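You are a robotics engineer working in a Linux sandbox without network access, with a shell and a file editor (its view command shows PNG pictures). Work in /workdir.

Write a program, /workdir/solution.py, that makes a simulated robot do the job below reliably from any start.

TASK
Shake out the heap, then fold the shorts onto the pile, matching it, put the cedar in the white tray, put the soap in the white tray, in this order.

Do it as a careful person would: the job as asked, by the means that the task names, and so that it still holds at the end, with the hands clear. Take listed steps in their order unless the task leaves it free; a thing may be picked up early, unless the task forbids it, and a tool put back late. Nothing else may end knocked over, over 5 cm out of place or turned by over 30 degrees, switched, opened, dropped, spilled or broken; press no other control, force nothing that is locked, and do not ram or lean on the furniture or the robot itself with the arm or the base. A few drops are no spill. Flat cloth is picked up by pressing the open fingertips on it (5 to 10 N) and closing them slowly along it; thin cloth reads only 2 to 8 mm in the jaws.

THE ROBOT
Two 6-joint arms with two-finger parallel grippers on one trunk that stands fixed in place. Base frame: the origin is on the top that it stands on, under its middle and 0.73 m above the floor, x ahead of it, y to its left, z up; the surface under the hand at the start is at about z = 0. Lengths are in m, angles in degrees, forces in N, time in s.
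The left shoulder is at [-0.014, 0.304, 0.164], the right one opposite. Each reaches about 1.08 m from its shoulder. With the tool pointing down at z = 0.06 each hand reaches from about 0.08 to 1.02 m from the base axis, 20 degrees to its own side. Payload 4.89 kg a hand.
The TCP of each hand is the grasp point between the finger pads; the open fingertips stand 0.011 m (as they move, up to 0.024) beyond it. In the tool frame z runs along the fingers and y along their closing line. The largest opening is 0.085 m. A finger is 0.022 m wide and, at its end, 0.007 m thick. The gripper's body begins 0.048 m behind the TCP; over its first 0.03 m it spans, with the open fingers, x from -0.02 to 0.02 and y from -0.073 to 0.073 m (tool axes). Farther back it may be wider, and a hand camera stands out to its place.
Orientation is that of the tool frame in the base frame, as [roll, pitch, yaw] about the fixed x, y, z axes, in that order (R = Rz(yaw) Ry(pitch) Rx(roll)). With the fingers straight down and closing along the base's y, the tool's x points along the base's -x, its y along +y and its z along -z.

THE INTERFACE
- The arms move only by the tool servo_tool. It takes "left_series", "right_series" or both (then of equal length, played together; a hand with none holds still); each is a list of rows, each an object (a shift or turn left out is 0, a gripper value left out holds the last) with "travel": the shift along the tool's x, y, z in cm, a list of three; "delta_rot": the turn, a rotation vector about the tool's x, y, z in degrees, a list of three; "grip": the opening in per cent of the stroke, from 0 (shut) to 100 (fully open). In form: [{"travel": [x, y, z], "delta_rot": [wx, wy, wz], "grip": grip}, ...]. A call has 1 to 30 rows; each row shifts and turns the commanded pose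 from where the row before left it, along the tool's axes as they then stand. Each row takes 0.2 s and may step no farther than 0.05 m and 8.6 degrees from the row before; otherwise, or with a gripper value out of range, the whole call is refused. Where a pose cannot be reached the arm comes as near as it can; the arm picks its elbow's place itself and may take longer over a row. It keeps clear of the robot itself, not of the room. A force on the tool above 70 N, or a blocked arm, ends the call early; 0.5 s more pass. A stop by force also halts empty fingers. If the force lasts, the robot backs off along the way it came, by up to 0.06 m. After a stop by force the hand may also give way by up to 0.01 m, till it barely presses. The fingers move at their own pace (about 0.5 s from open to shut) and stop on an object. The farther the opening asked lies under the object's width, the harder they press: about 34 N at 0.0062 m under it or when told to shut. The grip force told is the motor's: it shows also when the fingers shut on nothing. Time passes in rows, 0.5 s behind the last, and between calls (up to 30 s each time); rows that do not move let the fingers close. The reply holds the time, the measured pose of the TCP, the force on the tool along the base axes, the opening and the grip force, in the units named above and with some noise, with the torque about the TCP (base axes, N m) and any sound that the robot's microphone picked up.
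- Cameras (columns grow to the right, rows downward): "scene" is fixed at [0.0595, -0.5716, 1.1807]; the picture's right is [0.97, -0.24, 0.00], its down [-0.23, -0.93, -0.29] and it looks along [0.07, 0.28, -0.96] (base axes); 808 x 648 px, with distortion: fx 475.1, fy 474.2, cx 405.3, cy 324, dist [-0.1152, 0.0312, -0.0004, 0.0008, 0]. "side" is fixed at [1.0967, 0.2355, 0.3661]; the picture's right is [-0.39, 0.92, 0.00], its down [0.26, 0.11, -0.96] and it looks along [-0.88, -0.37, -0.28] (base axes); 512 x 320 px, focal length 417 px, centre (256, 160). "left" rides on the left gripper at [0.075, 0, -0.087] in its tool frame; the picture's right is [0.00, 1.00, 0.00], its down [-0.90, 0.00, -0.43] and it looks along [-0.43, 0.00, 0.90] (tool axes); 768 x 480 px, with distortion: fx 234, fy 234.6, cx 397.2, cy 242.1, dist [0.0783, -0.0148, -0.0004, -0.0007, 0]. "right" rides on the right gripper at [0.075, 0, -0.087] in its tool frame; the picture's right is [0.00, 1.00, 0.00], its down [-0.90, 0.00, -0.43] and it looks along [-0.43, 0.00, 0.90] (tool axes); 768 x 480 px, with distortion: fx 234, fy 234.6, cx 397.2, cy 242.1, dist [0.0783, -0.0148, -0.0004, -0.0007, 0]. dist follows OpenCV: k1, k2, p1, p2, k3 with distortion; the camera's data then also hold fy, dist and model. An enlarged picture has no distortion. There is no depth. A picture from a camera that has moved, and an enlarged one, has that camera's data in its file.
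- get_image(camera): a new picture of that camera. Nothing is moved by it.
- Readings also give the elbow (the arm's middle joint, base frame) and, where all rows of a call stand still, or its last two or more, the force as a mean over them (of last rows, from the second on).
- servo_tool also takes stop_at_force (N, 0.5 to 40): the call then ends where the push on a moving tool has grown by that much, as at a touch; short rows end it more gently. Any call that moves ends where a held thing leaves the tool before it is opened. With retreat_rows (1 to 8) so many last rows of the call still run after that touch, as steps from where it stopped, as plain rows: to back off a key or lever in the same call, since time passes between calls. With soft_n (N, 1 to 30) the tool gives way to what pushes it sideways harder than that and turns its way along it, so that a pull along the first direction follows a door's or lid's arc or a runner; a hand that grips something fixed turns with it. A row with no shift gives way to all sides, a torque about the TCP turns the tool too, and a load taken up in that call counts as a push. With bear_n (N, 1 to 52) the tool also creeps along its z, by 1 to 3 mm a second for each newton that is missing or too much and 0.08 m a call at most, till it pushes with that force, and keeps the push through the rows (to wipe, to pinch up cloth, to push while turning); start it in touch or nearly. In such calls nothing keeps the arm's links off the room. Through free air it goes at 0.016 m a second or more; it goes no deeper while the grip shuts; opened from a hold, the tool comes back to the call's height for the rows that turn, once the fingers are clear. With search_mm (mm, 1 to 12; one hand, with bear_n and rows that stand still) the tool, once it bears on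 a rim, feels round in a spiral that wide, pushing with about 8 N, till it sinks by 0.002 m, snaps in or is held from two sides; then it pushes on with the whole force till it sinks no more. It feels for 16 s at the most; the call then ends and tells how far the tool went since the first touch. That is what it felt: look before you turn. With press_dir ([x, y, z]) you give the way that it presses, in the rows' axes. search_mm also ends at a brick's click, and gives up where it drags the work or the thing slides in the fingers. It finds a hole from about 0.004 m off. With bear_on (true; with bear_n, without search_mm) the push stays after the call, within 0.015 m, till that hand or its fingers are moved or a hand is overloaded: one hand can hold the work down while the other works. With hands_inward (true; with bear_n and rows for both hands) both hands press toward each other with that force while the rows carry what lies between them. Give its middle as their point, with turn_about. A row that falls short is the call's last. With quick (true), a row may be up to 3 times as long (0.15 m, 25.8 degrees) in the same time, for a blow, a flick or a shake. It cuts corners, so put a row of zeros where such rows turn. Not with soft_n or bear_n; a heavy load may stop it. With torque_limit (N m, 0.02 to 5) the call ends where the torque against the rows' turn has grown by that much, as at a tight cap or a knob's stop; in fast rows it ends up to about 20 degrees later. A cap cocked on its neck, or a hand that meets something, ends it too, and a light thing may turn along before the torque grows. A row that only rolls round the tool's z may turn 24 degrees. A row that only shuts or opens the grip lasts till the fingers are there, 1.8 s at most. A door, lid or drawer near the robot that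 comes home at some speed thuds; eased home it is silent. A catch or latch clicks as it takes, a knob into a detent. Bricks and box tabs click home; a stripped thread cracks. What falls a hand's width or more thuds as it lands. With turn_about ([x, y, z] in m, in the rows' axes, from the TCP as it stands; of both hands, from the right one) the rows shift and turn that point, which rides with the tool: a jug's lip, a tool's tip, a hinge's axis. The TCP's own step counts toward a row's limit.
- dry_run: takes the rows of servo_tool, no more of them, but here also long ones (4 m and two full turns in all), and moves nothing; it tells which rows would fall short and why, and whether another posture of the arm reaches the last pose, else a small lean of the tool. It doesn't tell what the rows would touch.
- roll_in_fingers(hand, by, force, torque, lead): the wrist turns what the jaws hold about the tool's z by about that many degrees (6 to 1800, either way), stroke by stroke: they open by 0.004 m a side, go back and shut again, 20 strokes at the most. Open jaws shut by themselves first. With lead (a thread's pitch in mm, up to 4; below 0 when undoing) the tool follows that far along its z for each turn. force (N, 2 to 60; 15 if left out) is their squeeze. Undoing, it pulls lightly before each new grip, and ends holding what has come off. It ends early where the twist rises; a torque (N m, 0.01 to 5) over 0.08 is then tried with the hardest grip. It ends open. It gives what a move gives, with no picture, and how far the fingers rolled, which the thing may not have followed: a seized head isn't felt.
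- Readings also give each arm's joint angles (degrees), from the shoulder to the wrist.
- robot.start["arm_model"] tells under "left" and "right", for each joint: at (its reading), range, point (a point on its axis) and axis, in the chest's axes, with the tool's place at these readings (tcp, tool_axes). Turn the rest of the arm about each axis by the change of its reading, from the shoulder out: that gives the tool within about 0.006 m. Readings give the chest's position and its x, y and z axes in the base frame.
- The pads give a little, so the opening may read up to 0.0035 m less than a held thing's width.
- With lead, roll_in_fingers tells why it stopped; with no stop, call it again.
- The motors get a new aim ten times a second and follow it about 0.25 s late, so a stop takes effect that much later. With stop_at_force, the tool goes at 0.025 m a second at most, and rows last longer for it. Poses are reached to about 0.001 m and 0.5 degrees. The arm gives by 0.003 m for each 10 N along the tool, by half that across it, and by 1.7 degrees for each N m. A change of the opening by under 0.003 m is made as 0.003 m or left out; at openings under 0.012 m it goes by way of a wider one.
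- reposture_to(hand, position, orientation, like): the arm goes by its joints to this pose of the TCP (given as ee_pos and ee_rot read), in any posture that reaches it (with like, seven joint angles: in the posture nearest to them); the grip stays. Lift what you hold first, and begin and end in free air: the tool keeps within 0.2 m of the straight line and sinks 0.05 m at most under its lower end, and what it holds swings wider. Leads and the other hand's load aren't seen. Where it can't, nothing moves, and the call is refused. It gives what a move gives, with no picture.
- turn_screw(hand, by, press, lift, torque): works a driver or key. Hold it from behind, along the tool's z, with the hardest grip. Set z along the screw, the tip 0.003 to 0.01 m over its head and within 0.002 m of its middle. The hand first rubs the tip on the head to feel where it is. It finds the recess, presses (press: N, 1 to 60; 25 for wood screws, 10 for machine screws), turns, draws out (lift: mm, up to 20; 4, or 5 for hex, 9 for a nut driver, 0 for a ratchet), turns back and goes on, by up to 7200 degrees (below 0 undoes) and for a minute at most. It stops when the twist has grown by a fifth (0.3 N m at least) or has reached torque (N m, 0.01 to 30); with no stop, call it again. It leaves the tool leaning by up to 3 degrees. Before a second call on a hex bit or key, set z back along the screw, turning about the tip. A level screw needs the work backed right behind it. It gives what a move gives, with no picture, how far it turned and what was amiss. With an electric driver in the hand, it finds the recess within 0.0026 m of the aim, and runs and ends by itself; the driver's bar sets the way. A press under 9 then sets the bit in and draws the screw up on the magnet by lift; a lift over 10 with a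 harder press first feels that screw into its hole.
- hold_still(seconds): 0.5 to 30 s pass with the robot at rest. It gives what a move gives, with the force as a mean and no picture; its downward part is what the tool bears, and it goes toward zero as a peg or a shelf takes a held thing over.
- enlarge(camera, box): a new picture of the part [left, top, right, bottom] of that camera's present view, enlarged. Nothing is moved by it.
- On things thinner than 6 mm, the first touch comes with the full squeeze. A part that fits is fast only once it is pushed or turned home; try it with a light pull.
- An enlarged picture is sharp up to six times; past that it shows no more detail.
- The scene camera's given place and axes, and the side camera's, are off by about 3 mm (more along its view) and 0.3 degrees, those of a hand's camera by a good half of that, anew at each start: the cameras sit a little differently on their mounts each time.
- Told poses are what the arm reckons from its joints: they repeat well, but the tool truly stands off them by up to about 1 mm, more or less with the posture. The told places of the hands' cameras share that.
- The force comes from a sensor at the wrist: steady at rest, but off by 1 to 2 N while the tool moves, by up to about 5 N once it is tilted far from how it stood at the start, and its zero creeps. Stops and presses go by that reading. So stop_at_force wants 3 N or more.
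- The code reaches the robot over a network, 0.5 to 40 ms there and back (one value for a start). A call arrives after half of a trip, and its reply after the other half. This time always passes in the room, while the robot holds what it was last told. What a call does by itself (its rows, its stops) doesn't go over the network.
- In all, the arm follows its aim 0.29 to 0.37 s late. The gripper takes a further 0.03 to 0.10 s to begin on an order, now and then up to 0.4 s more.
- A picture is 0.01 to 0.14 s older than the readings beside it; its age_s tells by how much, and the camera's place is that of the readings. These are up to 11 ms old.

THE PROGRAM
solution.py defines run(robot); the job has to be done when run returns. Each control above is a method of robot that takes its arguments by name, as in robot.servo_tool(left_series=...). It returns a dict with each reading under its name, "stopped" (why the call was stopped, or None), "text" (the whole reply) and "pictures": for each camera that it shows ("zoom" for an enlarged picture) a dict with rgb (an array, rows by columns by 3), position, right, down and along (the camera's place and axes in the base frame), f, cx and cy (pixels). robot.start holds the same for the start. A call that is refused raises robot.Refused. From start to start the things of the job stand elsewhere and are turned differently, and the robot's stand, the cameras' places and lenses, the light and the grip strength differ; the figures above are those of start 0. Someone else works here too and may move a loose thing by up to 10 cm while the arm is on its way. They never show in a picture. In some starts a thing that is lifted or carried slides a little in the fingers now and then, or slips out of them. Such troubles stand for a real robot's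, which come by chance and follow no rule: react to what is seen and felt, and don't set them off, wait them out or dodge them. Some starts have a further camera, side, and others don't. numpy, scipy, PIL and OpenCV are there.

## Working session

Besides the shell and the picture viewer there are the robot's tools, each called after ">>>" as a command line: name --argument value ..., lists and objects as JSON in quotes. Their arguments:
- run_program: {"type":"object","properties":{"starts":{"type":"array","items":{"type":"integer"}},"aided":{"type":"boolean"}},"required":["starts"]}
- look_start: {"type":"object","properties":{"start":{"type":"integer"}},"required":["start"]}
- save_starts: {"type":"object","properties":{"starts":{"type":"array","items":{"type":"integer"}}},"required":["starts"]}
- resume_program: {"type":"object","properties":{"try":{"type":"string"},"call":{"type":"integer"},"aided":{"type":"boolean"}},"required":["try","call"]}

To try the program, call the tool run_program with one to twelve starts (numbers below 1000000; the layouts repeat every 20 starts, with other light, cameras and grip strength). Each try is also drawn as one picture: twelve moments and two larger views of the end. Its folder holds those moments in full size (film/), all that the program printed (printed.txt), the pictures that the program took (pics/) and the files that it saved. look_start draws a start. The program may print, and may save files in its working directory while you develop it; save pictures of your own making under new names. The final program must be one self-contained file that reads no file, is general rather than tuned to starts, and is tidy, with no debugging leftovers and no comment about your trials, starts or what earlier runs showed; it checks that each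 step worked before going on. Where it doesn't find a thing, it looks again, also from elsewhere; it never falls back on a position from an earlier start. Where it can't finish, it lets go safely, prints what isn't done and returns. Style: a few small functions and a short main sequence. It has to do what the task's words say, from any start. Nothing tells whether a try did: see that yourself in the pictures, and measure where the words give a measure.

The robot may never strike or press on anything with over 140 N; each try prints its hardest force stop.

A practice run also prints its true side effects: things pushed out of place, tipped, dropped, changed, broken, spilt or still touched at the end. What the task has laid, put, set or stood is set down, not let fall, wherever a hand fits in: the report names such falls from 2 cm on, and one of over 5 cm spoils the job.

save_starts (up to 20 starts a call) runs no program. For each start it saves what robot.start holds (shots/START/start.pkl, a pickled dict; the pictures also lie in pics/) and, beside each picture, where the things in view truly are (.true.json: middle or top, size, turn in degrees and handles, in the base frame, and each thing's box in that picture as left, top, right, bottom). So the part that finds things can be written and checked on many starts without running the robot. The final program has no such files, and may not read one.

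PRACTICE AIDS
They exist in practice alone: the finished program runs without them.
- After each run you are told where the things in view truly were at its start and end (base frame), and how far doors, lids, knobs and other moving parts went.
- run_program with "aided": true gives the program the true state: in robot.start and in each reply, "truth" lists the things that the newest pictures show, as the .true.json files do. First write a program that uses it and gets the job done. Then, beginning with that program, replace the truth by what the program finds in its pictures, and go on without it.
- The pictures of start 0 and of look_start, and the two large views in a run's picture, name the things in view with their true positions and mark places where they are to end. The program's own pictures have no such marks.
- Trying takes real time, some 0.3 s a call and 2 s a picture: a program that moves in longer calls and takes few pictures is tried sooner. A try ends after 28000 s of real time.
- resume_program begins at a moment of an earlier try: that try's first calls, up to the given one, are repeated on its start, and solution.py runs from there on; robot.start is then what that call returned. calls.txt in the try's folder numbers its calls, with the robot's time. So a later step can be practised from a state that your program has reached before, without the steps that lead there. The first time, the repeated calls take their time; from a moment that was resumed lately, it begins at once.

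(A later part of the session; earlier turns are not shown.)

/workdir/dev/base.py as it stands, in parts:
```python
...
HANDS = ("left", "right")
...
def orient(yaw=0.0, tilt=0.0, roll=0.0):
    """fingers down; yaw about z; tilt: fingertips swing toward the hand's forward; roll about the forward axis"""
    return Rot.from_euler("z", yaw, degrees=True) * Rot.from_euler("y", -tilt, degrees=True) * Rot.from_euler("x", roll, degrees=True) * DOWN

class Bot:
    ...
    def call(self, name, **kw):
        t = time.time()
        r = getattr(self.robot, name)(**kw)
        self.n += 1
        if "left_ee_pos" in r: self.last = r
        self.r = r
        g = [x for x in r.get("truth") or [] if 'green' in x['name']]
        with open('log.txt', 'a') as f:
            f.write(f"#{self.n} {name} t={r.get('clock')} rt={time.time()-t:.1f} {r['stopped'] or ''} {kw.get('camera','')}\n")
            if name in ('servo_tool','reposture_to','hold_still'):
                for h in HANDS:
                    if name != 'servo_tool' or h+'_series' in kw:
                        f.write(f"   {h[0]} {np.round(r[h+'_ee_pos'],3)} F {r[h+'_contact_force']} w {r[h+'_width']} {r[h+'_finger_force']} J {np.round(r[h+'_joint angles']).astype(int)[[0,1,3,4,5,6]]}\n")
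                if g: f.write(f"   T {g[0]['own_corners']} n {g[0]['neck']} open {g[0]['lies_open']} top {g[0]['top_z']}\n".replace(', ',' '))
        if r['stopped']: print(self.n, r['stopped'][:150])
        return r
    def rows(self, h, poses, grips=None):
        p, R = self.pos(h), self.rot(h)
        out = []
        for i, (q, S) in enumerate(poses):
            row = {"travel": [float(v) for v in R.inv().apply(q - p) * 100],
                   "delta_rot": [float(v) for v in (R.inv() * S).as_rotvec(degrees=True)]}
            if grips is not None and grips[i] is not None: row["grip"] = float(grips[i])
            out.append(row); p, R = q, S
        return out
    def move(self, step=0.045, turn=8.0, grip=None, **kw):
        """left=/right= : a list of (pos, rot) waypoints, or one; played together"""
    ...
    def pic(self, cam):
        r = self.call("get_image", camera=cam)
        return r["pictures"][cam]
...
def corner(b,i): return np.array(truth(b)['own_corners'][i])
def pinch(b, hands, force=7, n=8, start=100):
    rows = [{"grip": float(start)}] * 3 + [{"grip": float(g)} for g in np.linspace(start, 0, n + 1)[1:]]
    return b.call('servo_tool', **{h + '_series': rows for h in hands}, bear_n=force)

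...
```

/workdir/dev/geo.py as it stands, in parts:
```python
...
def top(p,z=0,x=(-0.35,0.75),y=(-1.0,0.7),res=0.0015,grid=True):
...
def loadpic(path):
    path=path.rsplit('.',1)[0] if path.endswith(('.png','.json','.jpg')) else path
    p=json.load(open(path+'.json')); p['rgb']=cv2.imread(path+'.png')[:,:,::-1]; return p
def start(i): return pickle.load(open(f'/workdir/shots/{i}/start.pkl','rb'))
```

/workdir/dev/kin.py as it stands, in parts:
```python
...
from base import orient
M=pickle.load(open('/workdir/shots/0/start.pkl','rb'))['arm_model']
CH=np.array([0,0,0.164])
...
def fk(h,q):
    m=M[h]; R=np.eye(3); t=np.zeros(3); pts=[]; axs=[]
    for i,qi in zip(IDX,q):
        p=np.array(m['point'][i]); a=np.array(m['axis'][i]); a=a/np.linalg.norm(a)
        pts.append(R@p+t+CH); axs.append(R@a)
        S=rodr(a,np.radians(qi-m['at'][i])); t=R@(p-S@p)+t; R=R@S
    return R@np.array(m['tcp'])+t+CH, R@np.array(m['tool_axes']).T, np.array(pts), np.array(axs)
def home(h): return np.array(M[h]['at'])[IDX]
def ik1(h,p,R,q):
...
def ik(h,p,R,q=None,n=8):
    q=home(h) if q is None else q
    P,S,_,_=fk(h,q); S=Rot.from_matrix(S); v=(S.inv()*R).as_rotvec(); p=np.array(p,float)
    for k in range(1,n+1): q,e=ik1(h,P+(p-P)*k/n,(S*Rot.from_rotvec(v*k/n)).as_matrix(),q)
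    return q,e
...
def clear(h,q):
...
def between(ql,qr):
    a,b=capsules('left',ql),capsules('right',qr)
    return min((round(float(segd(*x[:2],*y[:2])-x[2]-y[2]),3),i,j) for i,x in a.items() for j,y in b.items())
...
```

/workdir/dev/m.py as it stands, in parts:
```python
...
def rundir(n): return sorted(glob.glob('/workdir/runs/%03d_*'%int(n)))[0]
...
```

```bash
cd /workdir; cat runs/014_start0/log.txt | cut -c1-200; python dev/m.py 14 67 -h 300
```

```text
#1 servo_tool t=90.2 rt=7.1  
   r [ 0.531 -0.556  0.027] F [0.3, -0.2, 0.4] w 0.0561 0.1 J [-32  17 124 140  90 -32]
   T [[0.16 -0.127 0.008] [0.134 -0.689 0.012] [0.561 -0.569 0.021] [0.547 -0.195 0.002]] n [0.558 -0.385 0.003] open 0.75 top 0.036
#2 servo_tool t=93.6 rt=36.1  
   r [ 0.531 -0.555  0.028] F [-1.1, 1.5, 8.9] w 0.0054 23.8 J [-32  17 124 141  90 -32]
   T [[0.169 -0.131 0.008] [0.136 -0.689 0.012] [0.555 -0.556 0.028] [0.555 -0.213 0.004]] n [0.558 -0.405 0.002] open 0.72 top 0.036
#3 servo_tool t=95.9 rt=24.5  
   r [ 0.522 -0.375  0.167] F [-1.0, -1.6, -0.4] w 0.0051 22.8 J [ -1   3 117 120 110  -1]
   T [[0.169 -0.131 0.008] [0.346 -0.678 0.011] [0.546 -0.376 0.166] [0.555 -0.213 0.004]] n [0.56 -0.401 0.007] open 0.56 top 0.174
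#4 get_image t=None rt=3.6  side
#5 servo_tool t=98.2 rt=27.4  
   r [ 0.519 -0.196  0.04 ] F [-1.4, -2.0, 0.4] w 0.0051 21.9 J [ 27  29 105 114 125  33]
   T [[0.169 -0.131 0.008] [0.423 -0.595 0.012] [0.543 -0.197 0.039] [0.557 -0.213 0.003]] n [0.555 -0.345 0.025] open 0.47 top 0.045
#6 get_image t=None rt=1.4  side
#7 servo_tool t=99.2 rt=12.1  
   r [ 0.518 -0.196  0.04 ] F [-0.9, -2.5, 0.8] w 0.0432 0.1 J [ 27  29 105 114 125  33]
   T [[0.169 -0.131 0.008] [0.423 -0.595 0.012] [0.54 -0.186 0.044] [0.557 -0.213 0.003]] n [0.555 -0.346 0.024] open 0.47 top 0.047
   WARN {'between': (0.006, 'fing', 'w2', 1)}
#8 servo_tool t=101.5 rt=20.0  
   r [ 0.499 -0.319  0.221] F [0.3, -0.5, -1.7] w 0.0853 0.0 J [ -4   6 100  86  91  -3]
   T [[0.169 -0.131 0.008] [0.423 -0.595 0.012] [0.542 -0.181 0.035] [0.557 -0.213 0.003]] n [0.555 -0.346 0.024] open 0.48 top 0.039
#9 get_image t=None rt=3.1  right
#10 get_image t=None rt=0.7  side
#11 servo_tool t=105.0 rt=11.7  
   l [ 0.52  -0.225  0.03 ] F [-0.7, 1.1, 1.3] w 0.0598 0.1 J [ 42  47  74 127  83 -47]
   r [ 0.532 -0.333  0.03 ] F [0.5, 1.8, 0.6] w 0.0598 0.4 J [-18  16 126 133  67  70]
   T [[0.169 -0.131 0.008] [0.423 -0.595 0.012] [0.538 -0.175 0.026] [0.557 -0.212 0.002]] n [0.555 -0.346 0.023] open 0.48 top 0.038
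#12 servo_tool t=108.9 rt=67.1  
   l [ 0.52  -0.226  0.032] F [-3.0, 0.0, 8.3] w 0.0085 21.1 J [ 42  47  74 127  82 -47]
   r [ 0.533 -0.331  0.032] F [-1.0, 2.8, 9.0] w 0.0085 22.7 J [-18  16 126 133  66  70]
   T [[0.183 -0.132 0.009] [0.437 -0.586 0.011] [0.548 -0.18 0.029] [0.542 -0.223 0.018]] n [0.535 -0.342 0.026] open 0.45 top 0.038
#13 get_image t=None rt=2.7  side
#14 servo_tool t=112.0 rt=57.3  
   l [ 0.449 -0.203  0.526] F [-2.7, 0.8, -2.9] w 0.0082 19.4 J [ 41  14  64 112  69 -28]
   r [ 0.448 -0.306  0.526] F [0.5, 2.7, 0.1] w 0.0075 20.0 J [-18 -12  75  55  66  70]
   T [[0.408 -0.221 0.061] [0.505 -0.311 0.237] [0.461 -0.157 0.498] [0.476 -0.204 0.509]] n [0.45 -0.316 0.519] open 0.1 top 0.535
#15 hold_still t=113.5 rt=18.1  
   l [ 0.449 -0.202  0.526] F [-2.2, 0.6, -2.7] w 0.0082 19.9 J [ 41  14  64 112  69 -28]
   r [ 0.448 -0.306  0.526] F [0.4, 2.9, -0.3] w 0.0075 20.3 J [-18 -12  74  55  66  70]
   T [[0.402 -0.243 0.063] [0.505 -0.304 0.237] [0.461 -0.157 0.498] [0.476 -0.204 0.509]] n [0.45 -0.316 0.519] open 0.1 top 0.535
#16 get_image t=None rt=1.4  side
#17 get_image t=None rt=3.5  scene
```

View /workdir/dev/a.jpg

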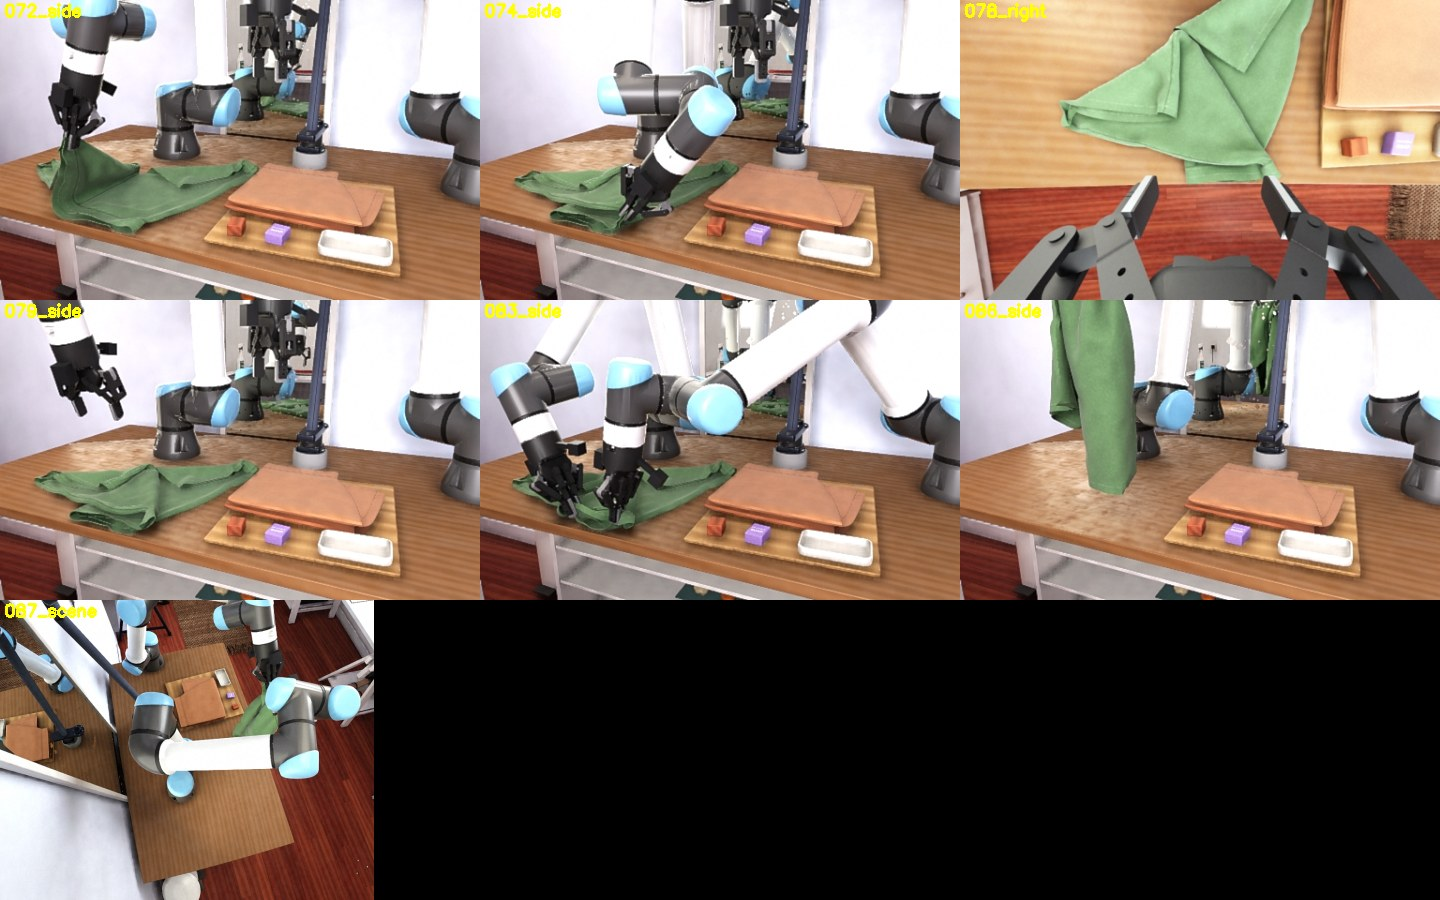

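```bash
cd /workdir/dev; python - <<'E'
from kin import *
from base import *
import itertools
best=[]
for xl in (0.195,0.22):
  for tl,yl in itertools.product((0,-15,-30,-40),(0,)):
    for spin in (0,180):
        Rl=orient(0,tl)*Rot.from_euler('z',-spin*0.999,degrees=True)
        ql,el=ik('left',[xl,-0.40,0.026],Rl)
        for tr in (0,-20,-35):
            qr,er=ik('right',[xl+0.245,-0.40,0.026],orient(0,tr))
            print(xl,tl,spin,tr,round(el,3),round(er,3),between(ql,qr),min(clear('left',ql).items(),key=lambda x:x[1]),min(clear('right',qr).items(),key=lambda x:x[1]),np.round(ql))
E
```

```text
0.195 0 0 0 0.0 0.0 (-0.043, 'w2', 'upper') ('mast', -0.013) ('fore', 0.082) [ 71.  56.  54. 110.  90.  71.]
0.195 0 0 -20 0.0 0.0 (-0.051, 'w2', 'upper') ('mast', -0.013) ('table', 0.08) [ 71.  56.  54. 110.  90.  71.]
0.195 0 0 -35 0.0 0.0 (-0.063, 'w2', 'upper') ('mast', -0.013) ('table', 0.068) [ 71.  56.  54. 110.  90.  71.]
0.195 0 180 0 0.399 0.0 (-0.043, 'w2', 'upper') ('mast', -0.013) ('fore', 0.082) [ 71.  56.  54. 110.  90. 175.]
0.195 0 180 -20 0.399 0.0 (-0.051, 'w2', 'upper') ('mast', -0.013) ('table', 0.08) [ 71.  56.  54. 110.  90. 175.]
0.195 0 180 -35 0.399 0.0 (-0.063, 'w2', 'upper') ('mast', -0.013) ('table', 0.068) [ 71.  56.  54. 110.  90. 175.]
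0.195 -15 0 0 0.0 0.0 (-0.013, 'w3', 'w1') ('mast', 0.012) ('fore', 0.082) [ 67.  58.  50. 102.  76.  67.]
0.195 -15 0 -20 0.0 0.0 (-0.003, 'cam', 'base') ('mast', 0.012) ('table', 0.08) [ 67.  58.  50. 102.  76.  67.]
0.195 -15 0 -35 0.0 0.0 (-0.015, 'w2', 'upper') ('mast', 0.012) ('table', 0.068) [ 67.  58.  50. 102.  76.  67.]
0.195 -15 180 0 0.374 0.0 (-0.013, 'w3', 'w1') ('mast', 0.012) ('fore', 0.082) [ 67.  58.  50. 102.  76. 175.]
0.195 -15 180 -20 0.374 0.0 (-0.0, 'w2', 'upper') ('mast', 0.012) ('table', 0.08) [ 67.  58.  50. 102.  76. 175.]
0.195 -15 180 -35 0.374 0.0 (-0.015, 'w2', 'upper') ('mast', 0.012) ('table', 0.068) [ 67.  58.  50. 102.  76. 175.]
0.195 -30 0 0 0.0 0.0 (-0.069, 'w3', 'w1') ('mast', 0.035) ('fore', 0.082) [64. 62. 44. 91. 63. 60.]
0.195 -30 0 -20 0.0 0.0 (0.011, 'w3', 'w2') ('mast', 0.035) ('table', 0.08) [64. 62. 44. 91. 63. 60.]
0.195 -30 0 -35 0.0 0.0 (0.027, 'cam', 'base') ('mast', 0.035) ('table', 0.068) [64. 62. 44. 91. 63. 60.]
0.195 -30 180 0 0.341 0.0 (-0.069, 'w3', 'w1') ('mast', 0.035) ('fore', 0.082) [ 64.  62.  44.  91.  63. 175.]
0.195 -30 180 -20 0.341 0.0 (0.011, 'w3', 'w2') ('mast', 0.035) ('table', 0.08) [ 64.  62.  44.  91.  63. 175.]
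0.195 -30 180 -35 0.341 0.0 (0.035, 'w2', 'upper') ('mast', 0.035) ('table', 0.068) [ 64.  62.  44.  91.  63. 175.]
0.195 -40 0 0 0.0 0.0 (-0.048, 'w2', 'w2') ('mast', 0.056) ('fore', 0.082) [62. 65. 39. 82. 56. 55.]
0.195 -40 0 -20 0.0 0.0 (-0.002, 'w3', 'w1') ('mast', 0.056) ('table', 0.08) [62. 65. 39. 82. 56. 55.]
0.195 -40 0 -35 0.0 0.0 (0.041, 'w2', 'cam') ('mast', 0.056) ('table', 0.068) [62. 65. 39. 82. 56. 55.]
0.195 -40 180 0 0.312 0.0 (-0.048, 'w2', 'w2') ('table', 0.052) ('fore', 0.082) [ 62.  65.  38.  82.  56. 175.]
0.195 -40 180 -20 0.312 0.0 (-0.002, 'w3', 'w1') ('table', 0.052) ('table', 0.08) [ 62.  65.  38.  82.  56. 175.]
0.195 -40 180 -35 0.312 0.0 (0.04, 'w2', 'cam') ('table', 0.052) ('table', 0.068) [ 62.  65.  38.  82.  56. 175.]
0.22 0 0 0 0.0 0.0 (-0.026, 'w2', 'upper') ('mast', -0.003) ('fore', 0.082) [ 70.  57.  53. 109.  90.  70.]
0.22 0 0 -20 0.0 0.0 (-0.035, 'w2', 'upper') ('mast', -0.003) ('table', 0.08) [ 70.  57.  53. 109.  90.  70.]
0.22 0 0 -35 0.0 0.0 (-0.048, 'w2', 'upper') ('mast', -0.003) ('table', 0.068) [ 70.  57.  53. 109.  90.  70.]
0.22 0 180 0 0.39 0.0 (-0.026, 'w2', 'upper') ('mast', -0.002) ('fore', 0.082) [ 70.  57.  53. 109.  90. 175.]
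0.22 0 180 -20 0.39 0.0 (-0.035, 'w2', 'upper') ('mast', -0.002) ('table', 0.08) [ 70.  57.  53. 109.  90. 175.]
0.22 0 180 -35 0.39 0.0 (-0.048, 'w2', 'upper') ('mast', -0.002) ('table', 0.068) [ 70.  57.  53. 109.  90. 175.]
0.22 -15 0 0 0.0 0.0 (-0.014, 'w3', 'w2') ('mast', 0.021) ('fore', 0.082) [ 66.  59.  48. 100.  76.  65.]
0.22 -15 0 -20 0.0 0.0 (0.016, 'w2', 'upper') ('mast', 0.021) ('table', 0.08) [ 66.  59.  48. 100.  76.  65.]
0.22 -15 0 -35 0.0 0.0 (-0.001, 'w2', 'upper') ('mast', 0.021) ('table', 0.068) [ 66.  59.  48. 100.  76.  65.]
0.22 -15 180 0 0.365 0.0 (-0.014, 'w3', 'w2') ('mast', 0.021) ('fore', 0.082) [ 66.  59.  48. 100.  76. 175.]
0.22 -15 180 -20 0.365 0.0 (0.016, 'w2', 'upper') ('mast', 0.021) ('table', 0.08) [ 66.  59.  48. 100.  76. 175.]
0.22 -15 180 -35 0.365 0.0 (-0.001, 'w2', 'upper') ('mast', 0.021) ('table', 0.068) [ 66.  59.  48. 100.  76. 175.]
0.22 -30 0 0 0.0 0.0 (-0.068, 'w3', 'w1') ('mast', 0.048) ('fore', 0.082) [62. 63. 41. 89. 64. 59.]
0.22 -30 0 -20 0.0 0.0 (0.011, 'w3', 'w2') ('mast', 0.048) ('table', 0.08) [62. 63. 41. 89. 64. 59.]
0.22 -30 0 -35 0.0 0.0 (0.05, 'w2', 'upper') ('mast', 0.048) ('table', 0.068) [62. 63. 41. 89. 64. 59.]
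0.22 -30 180 0 0.332 0.0 (-0.069, 'w3', 'w1') ('mast', 0.048) ('fore', 0.082) [ 62.  63.  41.  89.  64. 175.]
0.22 -30 180 -20 0.332 0.0 (0.01, 'w3', 'w2') ('mast', 0.048) ('table', 0.08) [ 62.  63.  41.  89.  64. 175.]
0.22 -30 180 -35 0.332 0.0 (0.05, 'w2', 'upper') ('mast', 0.048) ('table', 0.068) [ 62.  63.  41.  89.  64. 175.]
0.22 -40 0 0 0.0 0.0 (-0.048, 'w2', 'w2') ('table', 0.063) ('fore', 0.082) [60. 67. 34. 79. 56. 53.]
0.22 -40 0 -20 0.0 0.0 (-0.002, 'w3', 'w1') ('table', 0.063) ('table', 0.08) [60. 67. 34. 79. 56. 53.]
0.22 -40 0 -35 0.0 0.0 (0.041, 'w2', 'cam') ('table', 0.063) ('table', 0.068) [60. 67. 34. 79. 56. 53.]
0.22 -40 180 0 0.304 0.0 (-0.048, 'w2', 'w2') ('table', 0.051) ('fore', 0.082) [ 60.  67.  34.  79.  56. 175.]
0.22 -40 180 -20 0.304 0.0 (-0.002, 'w3', 'w1') ('table', 0.051) ('table', 0.08) [ 60.  67.  34.  79.  56. 175.]
0.22 -40 180 -35 0.304 0.0 (0.04, 'w2', 'cam') ('table', 0.051) ('table', 0.068) [ 60.  67.  34.  79.  56. 175.]
```

```bash
cd /workdir/dev; python - <<'E'
from geo import *
p=loadpic('../runs/012_start0/pics/082_right')
cv2.imwrite('a.jpg',top(p,0.003,(0.05,0.7),(-0.8,0.0),0.001))
from kin import *
from base import *
def both(pl,Rl,pr,Rr):
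    ql,el=ik('left',pl,Rl); qr,er=ik('right',pr,Rr)
    print(pl,pr,round(el,3),round(er,3),between(ql,qr),min(clear('left',ql).items(),key=lambda x:x[1]),min(clear('right',qr).items(),key=lambda x:x[1]),np.round(ql),np.round(qr))
for yl in (0,10,20):
  for tl,tr in ((-30,-35),(-35,-40),(-35,-30),(-30,-30)):
    both([0.2,-0.392,0.026],orient(yl,tl),[0.44,-0.398,0.026],orient(0,tr))
print()
both([0.26,-0.34,0.15],orient(-20,-20),[0.48,-0.44,0.15],orient(-20,-35))
both([0.36,-0.25,0.3],orient(-55,0),[0.50,-0.445,0.3],orient(-55,-30))
both([0.48,-0.17,0.38],orient(-90,20),[0.48,-0.41,0.38],orient(-90,-25))
both([0.30,-0.17,0.035],orient(-90,10),[0.30,-0.41,0.035],orient(-90,-35))
E
```

```text
[0.2, -0.392, 0.026] [0.44, -0.398, 0.026] 0.0 0.0 (0.031, 'cam', 'sh') ('mast', 0.038) ('table', 0.068) [63. 61. 46. 92. 64. 60.] [-13.  20. 116. 102.  97. -10.]
[0.2, -0.392, 0.026] [0.44, -0.398, 0.026] 0.0 0.0 (0.041, 'cam', 'sh') ('mast', 0.047) ('table', 0.063) [62. 62. 44. 88. 60. 57.] [-12.  23. 112.  96.  98.  -9.]
[0.2, -0.392, 0.026] [0.44, -0.398, 0.026] 0.0 0.0 (0.034, 'w3', 'w2') ('mast', 0.047) ('table', 0.073) [62. 62. 44. 88. 60. 57.] [-13.  17. 119. 107.  96. -11.]
[0.2, -0.392, 0.026] [0.44, -0.398, 0.026] 0.0 0.0 (0.031, 'cam', 'sh') ('mast', 0.038) ('table', 0.073) [63. 61. 46. 92. 64. 60.] [-13.  17. 119. 107.  96. -11.]
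[0.2, -0.392, 0.026] [0.44, -0.398, 0.026] 0.0 0.0 (0.032, 'cam', 'sh') ('mast', 0.042) ('table', 0.068) [ 63.  57.  54. 101.  62.  70.] [-13.  20. 116. 102.  97. -10.]
[0.2, -0.392, 0.026] [0.44, -0.398, 0.026] 0.0 0.0 (0.042, 'cam', 'sh') ('mast', 0.05) ('table', 0.063) [61. 58. 53. 99. 57. 68.] [-12.  23. 112.  96.  98.  -9.]
[0.2, -0.392, 0.026] [0.44, -0.398, 0.026] 0.0 0.0 (0.035, 'w3', 'w2') ('mast', 0.05) ('table', 0.073) [61. 58. 53. 99. 57. 68.] [-13.  17. 119. 107.  96. -11.]
[0.2, -0.392, 0.026] [0.44, -0.398, 0.026] 0.0 0.0 (0.032, 'cam', 'sh') ('mast', 0.042) ('table', 0.073) [ 63.  57.  54. 101.  62.  70.] [-13.  17. 119. 107.  96. -11.]
[0.2, -0.392, 0.026] [0.44, -0.398, 0.026] 0.0 0.0 (0.033, 'cam', 'sh') ('mast', 0.039) ('table', 0.068) [ 62.  54.  61. 111.  60.  81.] [-13.  20. 116. 102.  97. -10.]
[0.2, -0.392, 0.026] [0.44, -0.398, 0.026] 0.0 0.0 (0.042, 'cam', 'sh') ('mast', 0.049) ('table', 0.063) [ 61.  55.  61. 110.  55.  79.] [-12.  23. 112.  96.  98.  -9.]
[0.2, -0.392, 0.026] [0.44, -0.398, 0.026] 0.0 0.0 (0.042, 'cam', 'sh') ('mast', 0.049) ('table', 0.073) [ 61.  55.  61. 110.  55.  79.] [-13.  17. 119. 107.  96. -11.]
[0.2, -0.392, 0.026] [0.44, -0.398, 0.026] 0.0 0.0 (0.033, 'cam', 'sh') ('mast', 0.039) ('table', 0.073) [ 62.  54.  61. 111.  60.  81.] [-13.  17. 119. 107.  96. -11.]

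[0.26, -0.34, 0.15] [0.48, -0.44, 0.15] 0.0 0.0 (0.02, 'cam', 'upper') ('mast', 0.042) ('fore', 0.082) [61. 52. 40. 78. 77. 40.] [-21.  14. 102.  81.  91.  -1.]
[0.36, -0.25, 0.3] [0.5, -0.445, 0.3] 0.0 0.0 (0.094, 'w2', 'elbow') ('fore', 0.082) ('fore', 0.079) [55. 33. 54. 87. 90.  0.] [-28.   4.  91.  67.  77.  23.]
[0.48, -0.17, 0.38] [0.48, -0.41, 0.38] 0.0 0.0 (0.186, 'w3', 'cam') ('board', 0.069) ('fore', 0.076) [ 39.  22.  65.  99.  75. -50.] [-31. -11.  95.  71.  69.  57.]
[0.3, -0.17, 0.035] [0.3, -0.41, 0.035] 0.0 0.0 (0.103, 'w3', 'sh') ('board', 0.048) ('self', 0.038) [ 53.  29. 106. 143.  84. -36.] [-58. -15. 153. 107.  72.  27.]
```

View /workdir/dev/a.jpg

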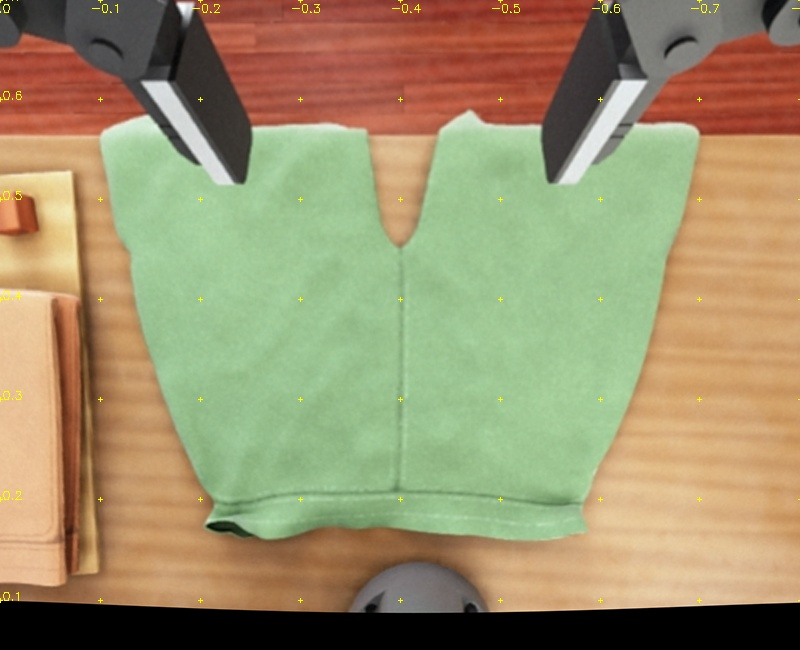

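```bash
cd /workdir; python - <<'E'
s=open('dev/base.py').read()
s=s.replace("return b.call('servo_tool', **{h + '_series': rows for h in hands}, bear_n=force)","return b.call('servo_tool', **{h + '_series': rows for h in hands}, bear_n=force, **kw)").replace("def pinch(b, hands, force=7, n=8, start=100):","def pinch(b, hands, force=7, n=8, start=100, **kw):")
open('dev/base.py','w').write(s)
E
cat > solution.py <<'E'
import sys; sys.path.insert(0,'/workdir/dev')
from base import *

def run(robot):
    b = Bot(robot)
    L=orient(0,-33); R=orient(0,-33)
    b.move(right=[([0.50,-0.401,0.1],R),([0.437,-0.401,0.027],R)], grip=65)
    b.move(left=[([0.27,-0.15,0.12],L),([0.23,-0.399,0.06],L),([0.205,-0.399,0.027],L)], grip=65)
    pinch(b,HANDS,start=65,n=3)
    b.pic('side')
    b.move(left=[([0.28,-0.37,0.15],orient(-10,-25)),([0.36,-0.25,0.3],orient(-55,0)),([0.48,-0.175,0.40],orient(-90,20))],
           right=[([0.50,-0.44,0.15],orient(-10,-35)),([0.495,-0.435,0.3],orient(-55,-30)),([0.48,-0.405,0.38],orient(-90,-25))], step=0.035)
    b.pic('side')
    L=orient(-90,20); R=orient(-90,-25)
    b.move(left=[([0.63,-0.175,0.40],L),([0.62,-0.175,0.06],L)], right=[([0.63,-0.405,0.38],R),([0.62,-0.405,0.06],R)], step=0.035)
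    b.pic('side')
    L=orient(-90,10); R=orient(-90,-35)
    b.move(left=[([0.56,-0.175,0.035],L),([0.31,-0.175,0.035],L)], right=[([0.56,-0.405,0.035],R),([0.31,-0.405,0.035],R)], step=0.025)
    b.pic('side')
    b.move(left=(None,None), right=(None,None), grip=45)
    b.move(left=[([0.30,-0.16,0.12],None),([0.35,0.1,0.3],orient(-45,0))], right=[([0.31,-0.45,0.1],None),([0.40,-0.5,0.25],orient(-45,-20)),([0.48,-0.38,0.25],orient(0,-20))], grip=100)
    b.pic('right'); b.pic('side')
E
```

```text
(no output)
```

>>> resume_program --try "012_start0" --call 56 --aided true

```text
start 0: the program crashed; ended at 119 s after 2 calls; force stops 0; side effects: shorts is still touched; picture: runs/015_start0/film.png
truly, at the start (base frame, m): green shorts middle [0.299, -0.319, 0.033], its own corners (two of the hem, then the upper outer ends) [[0.253, -0.309, 0.001], [0.262, -0.438, 0.001], [0.367, -0.437, 0.006], [0.392, -0.289, 0.002]], the middle of its top edge [0.319, -0.395, 0.001], 18% lying open; cedar middle [0.481, -0.028, 0.02], turned 100.0 degrees; cedar dish top [0.467, 0.186, 0.012], turned 94.0 degrees; soap middle [0.476, 0.052, 0.018], turned 85.0 degrees; white tray middle [0.467, 0.186, 0.017], turned 94.0 degrees; linen board middle [0.317, 0.082, 0.004], turned 94.0 degrees; folded orange shorts middle [0.264, 0.082, 0.032], turned 95.0 degrees; folded orange shorts middle [0.283, 0.082, 0.016], turned 92.0 degrees
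truly, at the end (base frame, m): green shorts middle [0.392, -0.398, 0.0], its own corners (two of the hem, then the upper outer ends) [[0.584, -0.116, -0.058], [0.573, -0.686, -0.035], [0.186, -0.573, 0.035], [0.188, -0.217, 0.03]], the middle of its top edge [0.172, -0.391, 0.003], 83% lying open; cedar middle [0.481, -0.029, 0.02], turned 100.0 degrees; cedar dish top [0.467, 0.188, 0.012], turned 94.0 degrees; soap middle [0.476, 0.051, 0.018], turned 85.0 degrees; folded orange shorts middle [0.29, 0.074, 0.016], turned 88.0 degrees; folded orange shorts middle [0.271, 0.07, 0.032], turned 91.0 degrees
WARN 2 {'between': (0.005, 'w3', 'w2', 11)}
SHORT 2 left 0.063 clock: 118.7
left_ee_pos: [0.2366, -0.3633, 0.0678]
left_ee_rot: [179.8, -32.4, -180.0]
left_contact_force: [-0.8, 2.1, 0.1]
left_ft_torque: [-0.2, -0.16, 0.15]
left_width: 0.0551
left_finger_force: 0.1
left_joint angles: [59.5, 56.7, 0.0, 47.2, 85.9, 62.6, 55.0]
left_elbow: [0.234, 0.1099, 0.3972]
left hand out of reach, approached as far as the arm can: row 13 (row 13: the arm would meet the oth
Traceback (most recent call last):
  File "solution.py", line 8, in run
    b.move(left=[([0.27,-0.15,0.12],L),([0.23,-0.399,0.06],L),([0.205,-0.399,0.027],L)], grip=65)
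    ~~~~~~^^^^^^^^^^^^^^^^^^^^^^^^^^^^^^^^^^^^^^^^^^^^^^^^^^^^^^^^^^^^^^^^^^^^^^^^^^^^^^^^^^^^^^^
  File "/workdir/dev/base.py", line 74, in move
    if e > 0.015 and not r['stopped']: print('SHORT', self.n, h, round(e, 3), r['text'][:400]); raise RuntimeError('short')
                                                                                                ^^^^^^^^^^^^^^^^^^^^^^^^^^^
RuntimeError: short
```

```bash
cd /workdir; cat runs/015_start0/log.txt | cut -c1-200; python dev/m.py 15 83 -h 300
```

```text
#1 servo_tool t=115.5 rt=7.4  
   r [ 0.438 -0.4    0.027] F [0.3, -1.7, -2.1] w 0.0551 0.1 J [-13  19 118 104  97 -11]
   T [[0.584 -0.116 -0.058] [0.573 -0.686 -0.035] [0.186 -0.573 0.035] [0.188 -0.217 0.03]] n [0.172 -0.391 0.003] open 0.83 top 0.035
   WARN {'between': (0.005, 'w3', 'w2', 11)}
#2 servo_tool t=118.7 rt=28.9  
   l [ 0.237 -0.363  0.068] F [-0.8, 2.1, 0.1] w 0.0551 0.1 J [60 57 47 86 63 55]
   T [[0.584 -0.116 -0.058] [0.573 -0.686 -0.035] [0.186 -0.573 0.035] [0.188 -0.217 0.03]] n [0.172 -0.391 0.003] open 0.83 top 0.035
```

View /workdir/dev/a.jpg

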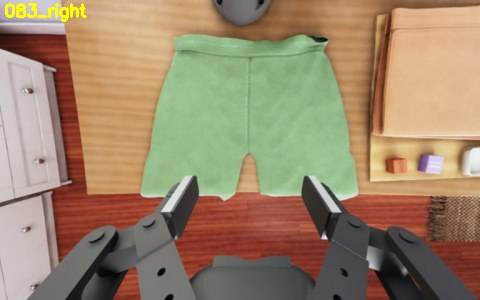

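```bash
cd /workdir; cat > dev/dry.py <<'E'
#!/usr/bin/env python3
"""dry.py RUN CALL : run solution.py on kinematics only, from the logged joints at or before that local call of RUN"""
import sys,re,runpy,os,pickle,glob,numpy as np
sys.path.insert(0,'/workdir/dev')
import kin, m
from scipy.spatial.transform import Rotation as Rot
class Fake:
    class Refused(Exception): pass
    def __init__(s,q,T):
        s.q=q; s.T=T; s.base=pickle.load(open('/workdir/shots/0/start.pkl','rb')); s.t=0; s.start=s.reply()
    def reply(s):
        r=dict(s.base); r.update(stopped=None,text='',clock=round(s.t,1),truth=[s.T])
        for h in s.q:
            P,S,_,_=kin.fk(h,s.q[h]); r[h+'_ee_pos']=P; r[h+'_ee_rot']=Rot.from_matrix(S).as_euler('xyz',degrees=True); r[h+'_joint angles']=list(np.insert(s.q[h],2,0))
        return r
    def servo_tool(s,**kw):
        for h in s.q:
            P,S,_,_=kin.fk(h,s.q[h])
            for row in kw.get(h+'_series') or []:
                P=P+S@np.array(row.get('travel',[0,0,0]))/100; S=S@Rot.from_rotvec(row.get('delta_rot',[0,0,0]),degrees=True).as_matrix()
                s.q[h],e=kin.ik1(h,P,S,s.q[h])
        s.t+=0.5+0.2*len(kw.get('left_series') or kw['right_series'])
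        return s.reply()
    def __getattr__(s,n): return lambda **kw:s.reply()
q={h:kin.home(h) for h in('left','right')}; T={'name':'green','own_corners':[[.4,-.3,0]]*4,'neck':[.4,-.3,0],'lies_open':0,'top_z':0}
for spec in sys.argv[1:]:
    run,call=spec.split(':'); 
    for l in open(m.rundir(run)+'/log.txt'):
        if l[0]=='#' and int(l[1:].split()[0])>int(call): break
        if l[:5] in('   l ','   r '): q['left' if l[3]=='l' else 'right']=np.array(l.split('J [')[1].strip(']\n ').split(),float)
        if l[:5]=='   T ':
            v=np.array(re.findall(r'-?\d+\.\d+',l),float); T.update(own_corners=v[:12].reshape(4,3).tolist(),neck=v[12:15].tolist())
os.makedirs('/tmp/dry',exist_ok=True); os.chdir('/tmp/dry'); open('log.txt','w').close()
f=Fake(q,T); runpy.run_path('/workdir/solution.py')['run'](f); print('sim time',round(f.t,1))
E
python - <<'E'
s=open('solution.py').read()
s=s.replace("""    b.move(right=[([0.50,-0.401,0.1],R),([0.437,-0.401,0.027],R)], grip=65)
    b.move(left=[([0.27,-0.15,0.12],L),([0.23,-0.399,0.06],L),([0.205,-0.399,0.027],L)], grip=65)
""","""    b.move(right=([0.55,-0.42,0.12],R), grip=65)
    b.move(left=[([0.27,-0.15,0.12],L),([0.22,-0.399,0.06],L),([0.205,-0.399,0.027],L)], grip=65)
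    b.move(right=[([0.46,-0.401,0.06],R),([0.437,-0.401,0.027],R)], grip=65)
""").replace("left=[([0.28,-0.37,0.15],orient(-10,-25))","left=[([0.29,-0.36,0.15],orient(-15,-25))").replace("([0.50,-0.44,0.15],orient(-10,-35))","([0.505,-0.44,0.15],orient(-5,-42))")
open('solution.py','w').write(s)
E
python dev/dry.py 15:2
```

```text
sim time 22.7
```

```bash
cd /workdir; python dev/dry.py 12:3
```

```text
sim time 23.3
```

>>> resume_program --try "012_start0" --call 56 --aided true

```text
start 0: the program ran to its end; ended at 140 s after 15 calls; force stops 0; side effects: none; picture: runs/016_start0/film.png
truly, at the start (base frame, m): green shorts middle [0.299, -0.319, 0.033], its own corners (two of the hem, then the upper outer ends) [[0.253, -0.309, 0.001], [0.262, -0.438, 0.001], [0.367, -0.437, 0.006], [0.392, -0.289, 0.002]], the middle of its top edge [0.319, -0.395, 0.001], 18% lying open; cedar middle [0.481, -0.028, 0.02], turned 100.0 degrees; cedar dish top [0.467, 0.186, 0.012], turned 94.0 degrees; soap middle [0.476, 0.052, 0.018], turned 85.0 degrees; white tray middle [0.467, 0.186, 0.017], turned 94.0 degrees; linen board middle [0.317, 0.082, 0.004], turned 94.0 degrees; folded orange shorts middle [0.264, 0.082, 0.032], turned 95.0 degrees; folded orange shorts middle [0.283, 0.082, 0.016], turned 92.0 degrees
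truly, at the end (base frame, m): green shorts middle [0.439, -0.343, 0.006], its own corners (two of the hem, then the upper outer ends) [[0.599, -0.399, -0.048], [0.563, -0.534, -0.05], [0.468, -0.137, 0.003], [0.47, -0.161, 0.045]], the middle of its top edge [0.3, -0.148, 0.01], 42% lying open; cedar middle [0.481, -0.029, 0.02], turned 100.0 degrees; cedar dish top [0.467, 0.188, 0.012], turned 94.0 degrees; soap middle [0.476, 0.051, 0.018], turned 85.0 degrees; folded orange shorts middle [0.271, 0.07, 0.032], turned 91.0 degrees; folded orange shorts middle [0.29, 0.074, 0.016], turned 88.0 degrees; linen board middle [0.317, 0.081, 0.004], turned 94.0 degrees; white tray middle [0.467, 0.188, 0.017], turned 94.0 degrees
```

```bash
cd /workdir; cat runs/016_start0/log.txt | cut -c1-200; python dev/m.py 16 84 -h 300
```

```text
#1 servo_tool t=114.9 rt=2.9  
   r [ 0.551 -0.42   0.119] F [-0.2, -1.7, -2.6] w 0.0551 0.1 J [-13  24  93  84  96 -11]
   T [[0.584 -0.116 -0.058] [0.573 -0.686 -0.035] [0.186 -0.573 0.035] [0.188 -0.217 0.03]] n [0.172 -0.391 0.003] open 0.83 top 0.035
#2 servo_tool t=118.4 rt=8.7  
   l [ 0.206 -0.4    0.026] F [-0.3, 2.5, 1.3] w 0.0551 0.5 J [62 63 41 87 61 58]
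   T [[0.584 -0.116 -0.058] [0.573 -0.686 -0.035] [0.186 -0.573 0.035] [0.188 -0.217 0.03]] n [0.17 -0.392 0.004] open 0.83 top 0.035
#3 servo_tool t=119.8 rt=12.7  
   r [ 0.437 -0.401  0.028] F [0.2, -1.1, -2.5] w 0.0551 0.1 J [-13  19 118 104  97 -11]
   T [[0.584 -0.116 -0.058] [0.573 -0.686 -0.035] [0.186 -0.573 0.035] [0.188 -0.217 0.03]] n [0.171 -0.392 0.004] open 0.83 top 0.035
#4 servo_tool t=123.5 rt=42.0  
   l [ 0.206 -0.4    0.029] F [-0.4, 2.9, 9.7] w 0.0071 26.3 J [62 63 41 88 61 58]
   r [ 0.436 -0.401  0.028] F [-0.1, -1.0, 7.6] w 0.0041 33.4 J [-13  19 118 104  97 -11]
   T [[0.582 -0.132 -0.057] [0.575 -0.669 -0.034] [0.182 -0.554 0.036] [0.188 -0.235 0.032]] n [0.169 -0.398 0.022] open 0.8 top 0.036
#5 get_image t=None rt=1.5  side
#6 servo_tool t=127.8 rt=58.5  
   l [ 0.479 -0.175  0.396] F [-1.3, 1.0, -1.1] w 0.0065 24.5 J [ 39  22  61  96  75 -49]
   r [ 0.479 -0.406  0.376] F [0.2, 2.6, -1.7] w 0.0037 33.5 J [-30 -11  96  71  68  57]
   T [[0.501 -0.481 0.027] [0.377 -0.4 0.034] [0.483 -0.149 0.226] [0.507 -0.22 0.215]] n [0.483 -0.159 0.364] open 0.14 top 0.399
#7 get_image t=None rt=2.5  side
#8 servo_tool t=131.5 rt=40.9  
   l [ 0.62  -0.175  0.061] F [-2.0, 1.3, 0.5] w 0.0065 24.4 J [ 32  46  73 130  73 -56]
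   r [ 0.618 -0.407  0.059] F [0.6, 1.7, -1.4] w 0.0037 34.0 J [-23  22 110 121  67  65]
   T [[0.675 -0.467 -0.289] [0.521 -0.413 -0.283] [0.613 -0.157 -0.113] [0.652 -0.223 -0.119]] n [0.624 -0.159 0.029] open 0.14 top 0.065
#9 get_image t=None rt=1.3  side
#10 servo_tool t=135.0 rt=46.1  
   l [ 0.31  -0.174  0.035] F [0.3, 1.2, 2.7] w 0.0068 25.9 J [ 53  30 105 143  84 -37]
   r [ 0.31  -0.404  0.036] F [2.0, 1.7, -0.4] w 0.0037 33.5 J [-54 -14 152 108  71  30]
   T [[0.6 -0.4 -0.047] [0.566 -0.533 -0.049] [0.467 -0.137 0.004] [0.469 -0.162 0.045]] n [0.314 -0.152 0.008] open 0.41 top 0.045
#11 get_image t=None rt=2.3  side
#12 servo_tool t=136.1 rt=9.3  
   l [ 0.31  -0.174  0.034] F [-0.8, 1.0, 0.2] w 0.0388 0.1 J [ 53  30 104 143  84 -37]
   r [ 0.31  -0.404  0.036] F [0.7, 1.6, -0.3] w 0.0388 0.2 J [-55 -14 152 108  71  31]
   T [[0.6 -0.399 -0.048] [0.563 -0.534 -0.05] [0.467 -0.137 0.004] [0.47 -0.162 0.045]] n [0.309 -0.15 0.012] open 0.42 top 0.045
#13 servo_tool t=140.1 rt=14.8  
   l [0.351 0.1   0.3  ] F [-0.1, 0.4, -0.3] w 0.0853 0.1 J [ 30 -10 106  96  90 -16]
   r [ 0.48 -0.38  0.25] F [0.1, -1.3, -1.3] w 0.0853 0.1 J [-11   1 100  82  94 -10]
   T [[0.599 -0.399 -0.048] [0.563 -0.534 -0.05] [0.468 -0.137 0.003] [0.47 -0.161 0.045]] n [0.3 -0.148 0.01] open 0.42 top 0.045
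#14 get_image t=None rt=2.0  right
#15 get_image t=None rt=0.7  side
```

View /workdir/dev/a.jpg

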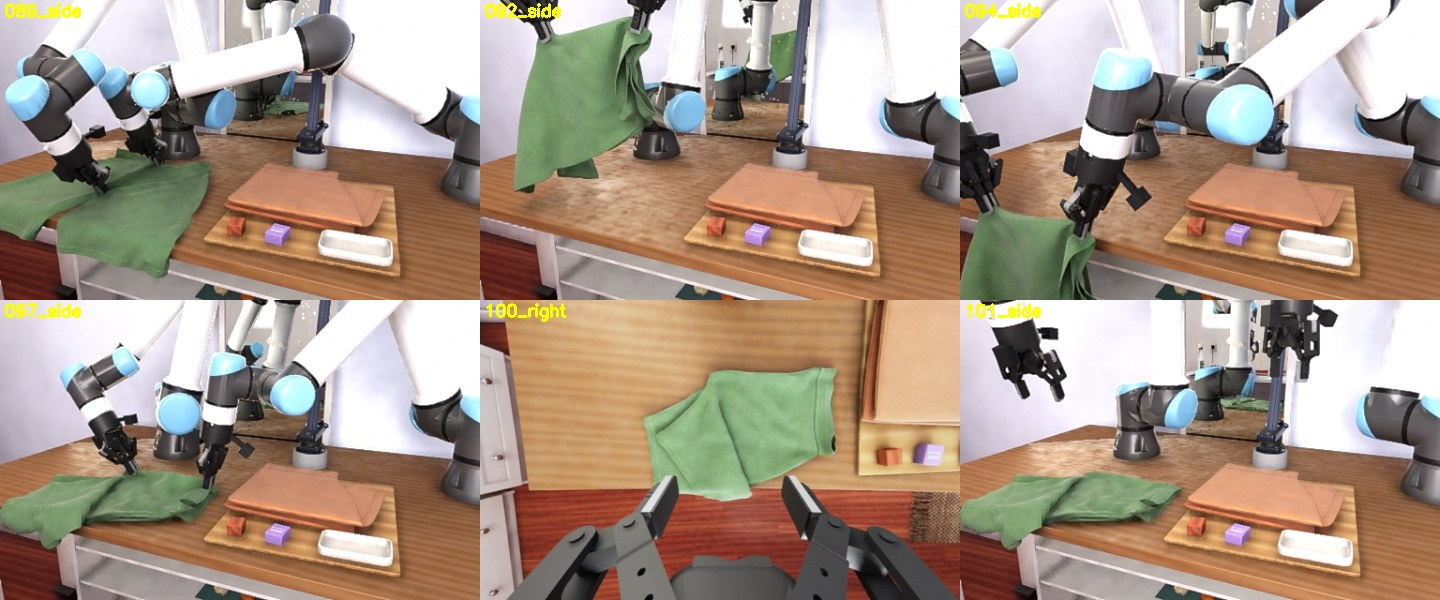

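```bash
cd /workdir; cat > solution.py <<'E'
import sys; sys.path.insert(0,'/workdir/dev')
from base import *

def run(robot):
    b = Bot(robot)
    b.move(left=[([0.30,-0.37,0.2],orient(-15,-25)),([0.39,-0.29,0.38],orient(-55,0)),([0.48,-0.25,0.52],orient(-80,30))],
           right=[([0.505,-0.44,0.13],orient(-5,-42)),([0.51,-0.44,0.25],orient(-55,-35)),([0.48,-0.426,0.372],orient(-90,-35))], step=0.035)
    b.pic('side')
    L=orient(-80,35); R=orient(-90,-35)
    b.move(left=[([0.61,-0.27,0.52],L),([0.61,-0.27,0.2],L)], right=[([0.61,-0.446,0.372],R),([0.61,-0.446,0.052],R)], step=0.035)
    b.pic('side')
    l=[];r=[]
    for s in np.linspace(0,1,7)[1:]:
        f=np.radians(90)*min(1,s*1.5); p=np.array([0.61-0.28*s,-0.446+0.036*s,0.035])
        r.append((p,orient(-90+35*np.sin(f),-35))); l.append((p+[-0.14*np.sin(f),0.183,0.14*np.cos(f)],orient(-80+15*np.sin(f),35-10*s)))
    b.move(left=l,right=r,step=0.028)
    b.pic('side')
    b.move(left=(None,None), right=(None,None), grip=45)
    b.move(left=[([0.2,-0.17,0.12],None),([0.35,0.1,0.3],orient(-45,0))], right=[([0.37,-0.45,0.1],None),([0.48,-0.33,0.25],orient(0,-20))], grip=100)
    b.pic('right'); b.pic('side')
E
python dev/dry.py 16:4
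```

```text
WARN 1 {'left ik': (-0.126, 5)}
WARN 3 {'left ik': (-0.147, 3)}
WARN 5 {'left board': (0.018, 15), 'between': (0.005, 'w3', 'sh', 18)}
WARN 7 {'between': (0.005, 'w3', 'sh', 0)}
WARN 8 {'between': (0.023, 'fing', 'sh', 1)}
sim time 15.1
```

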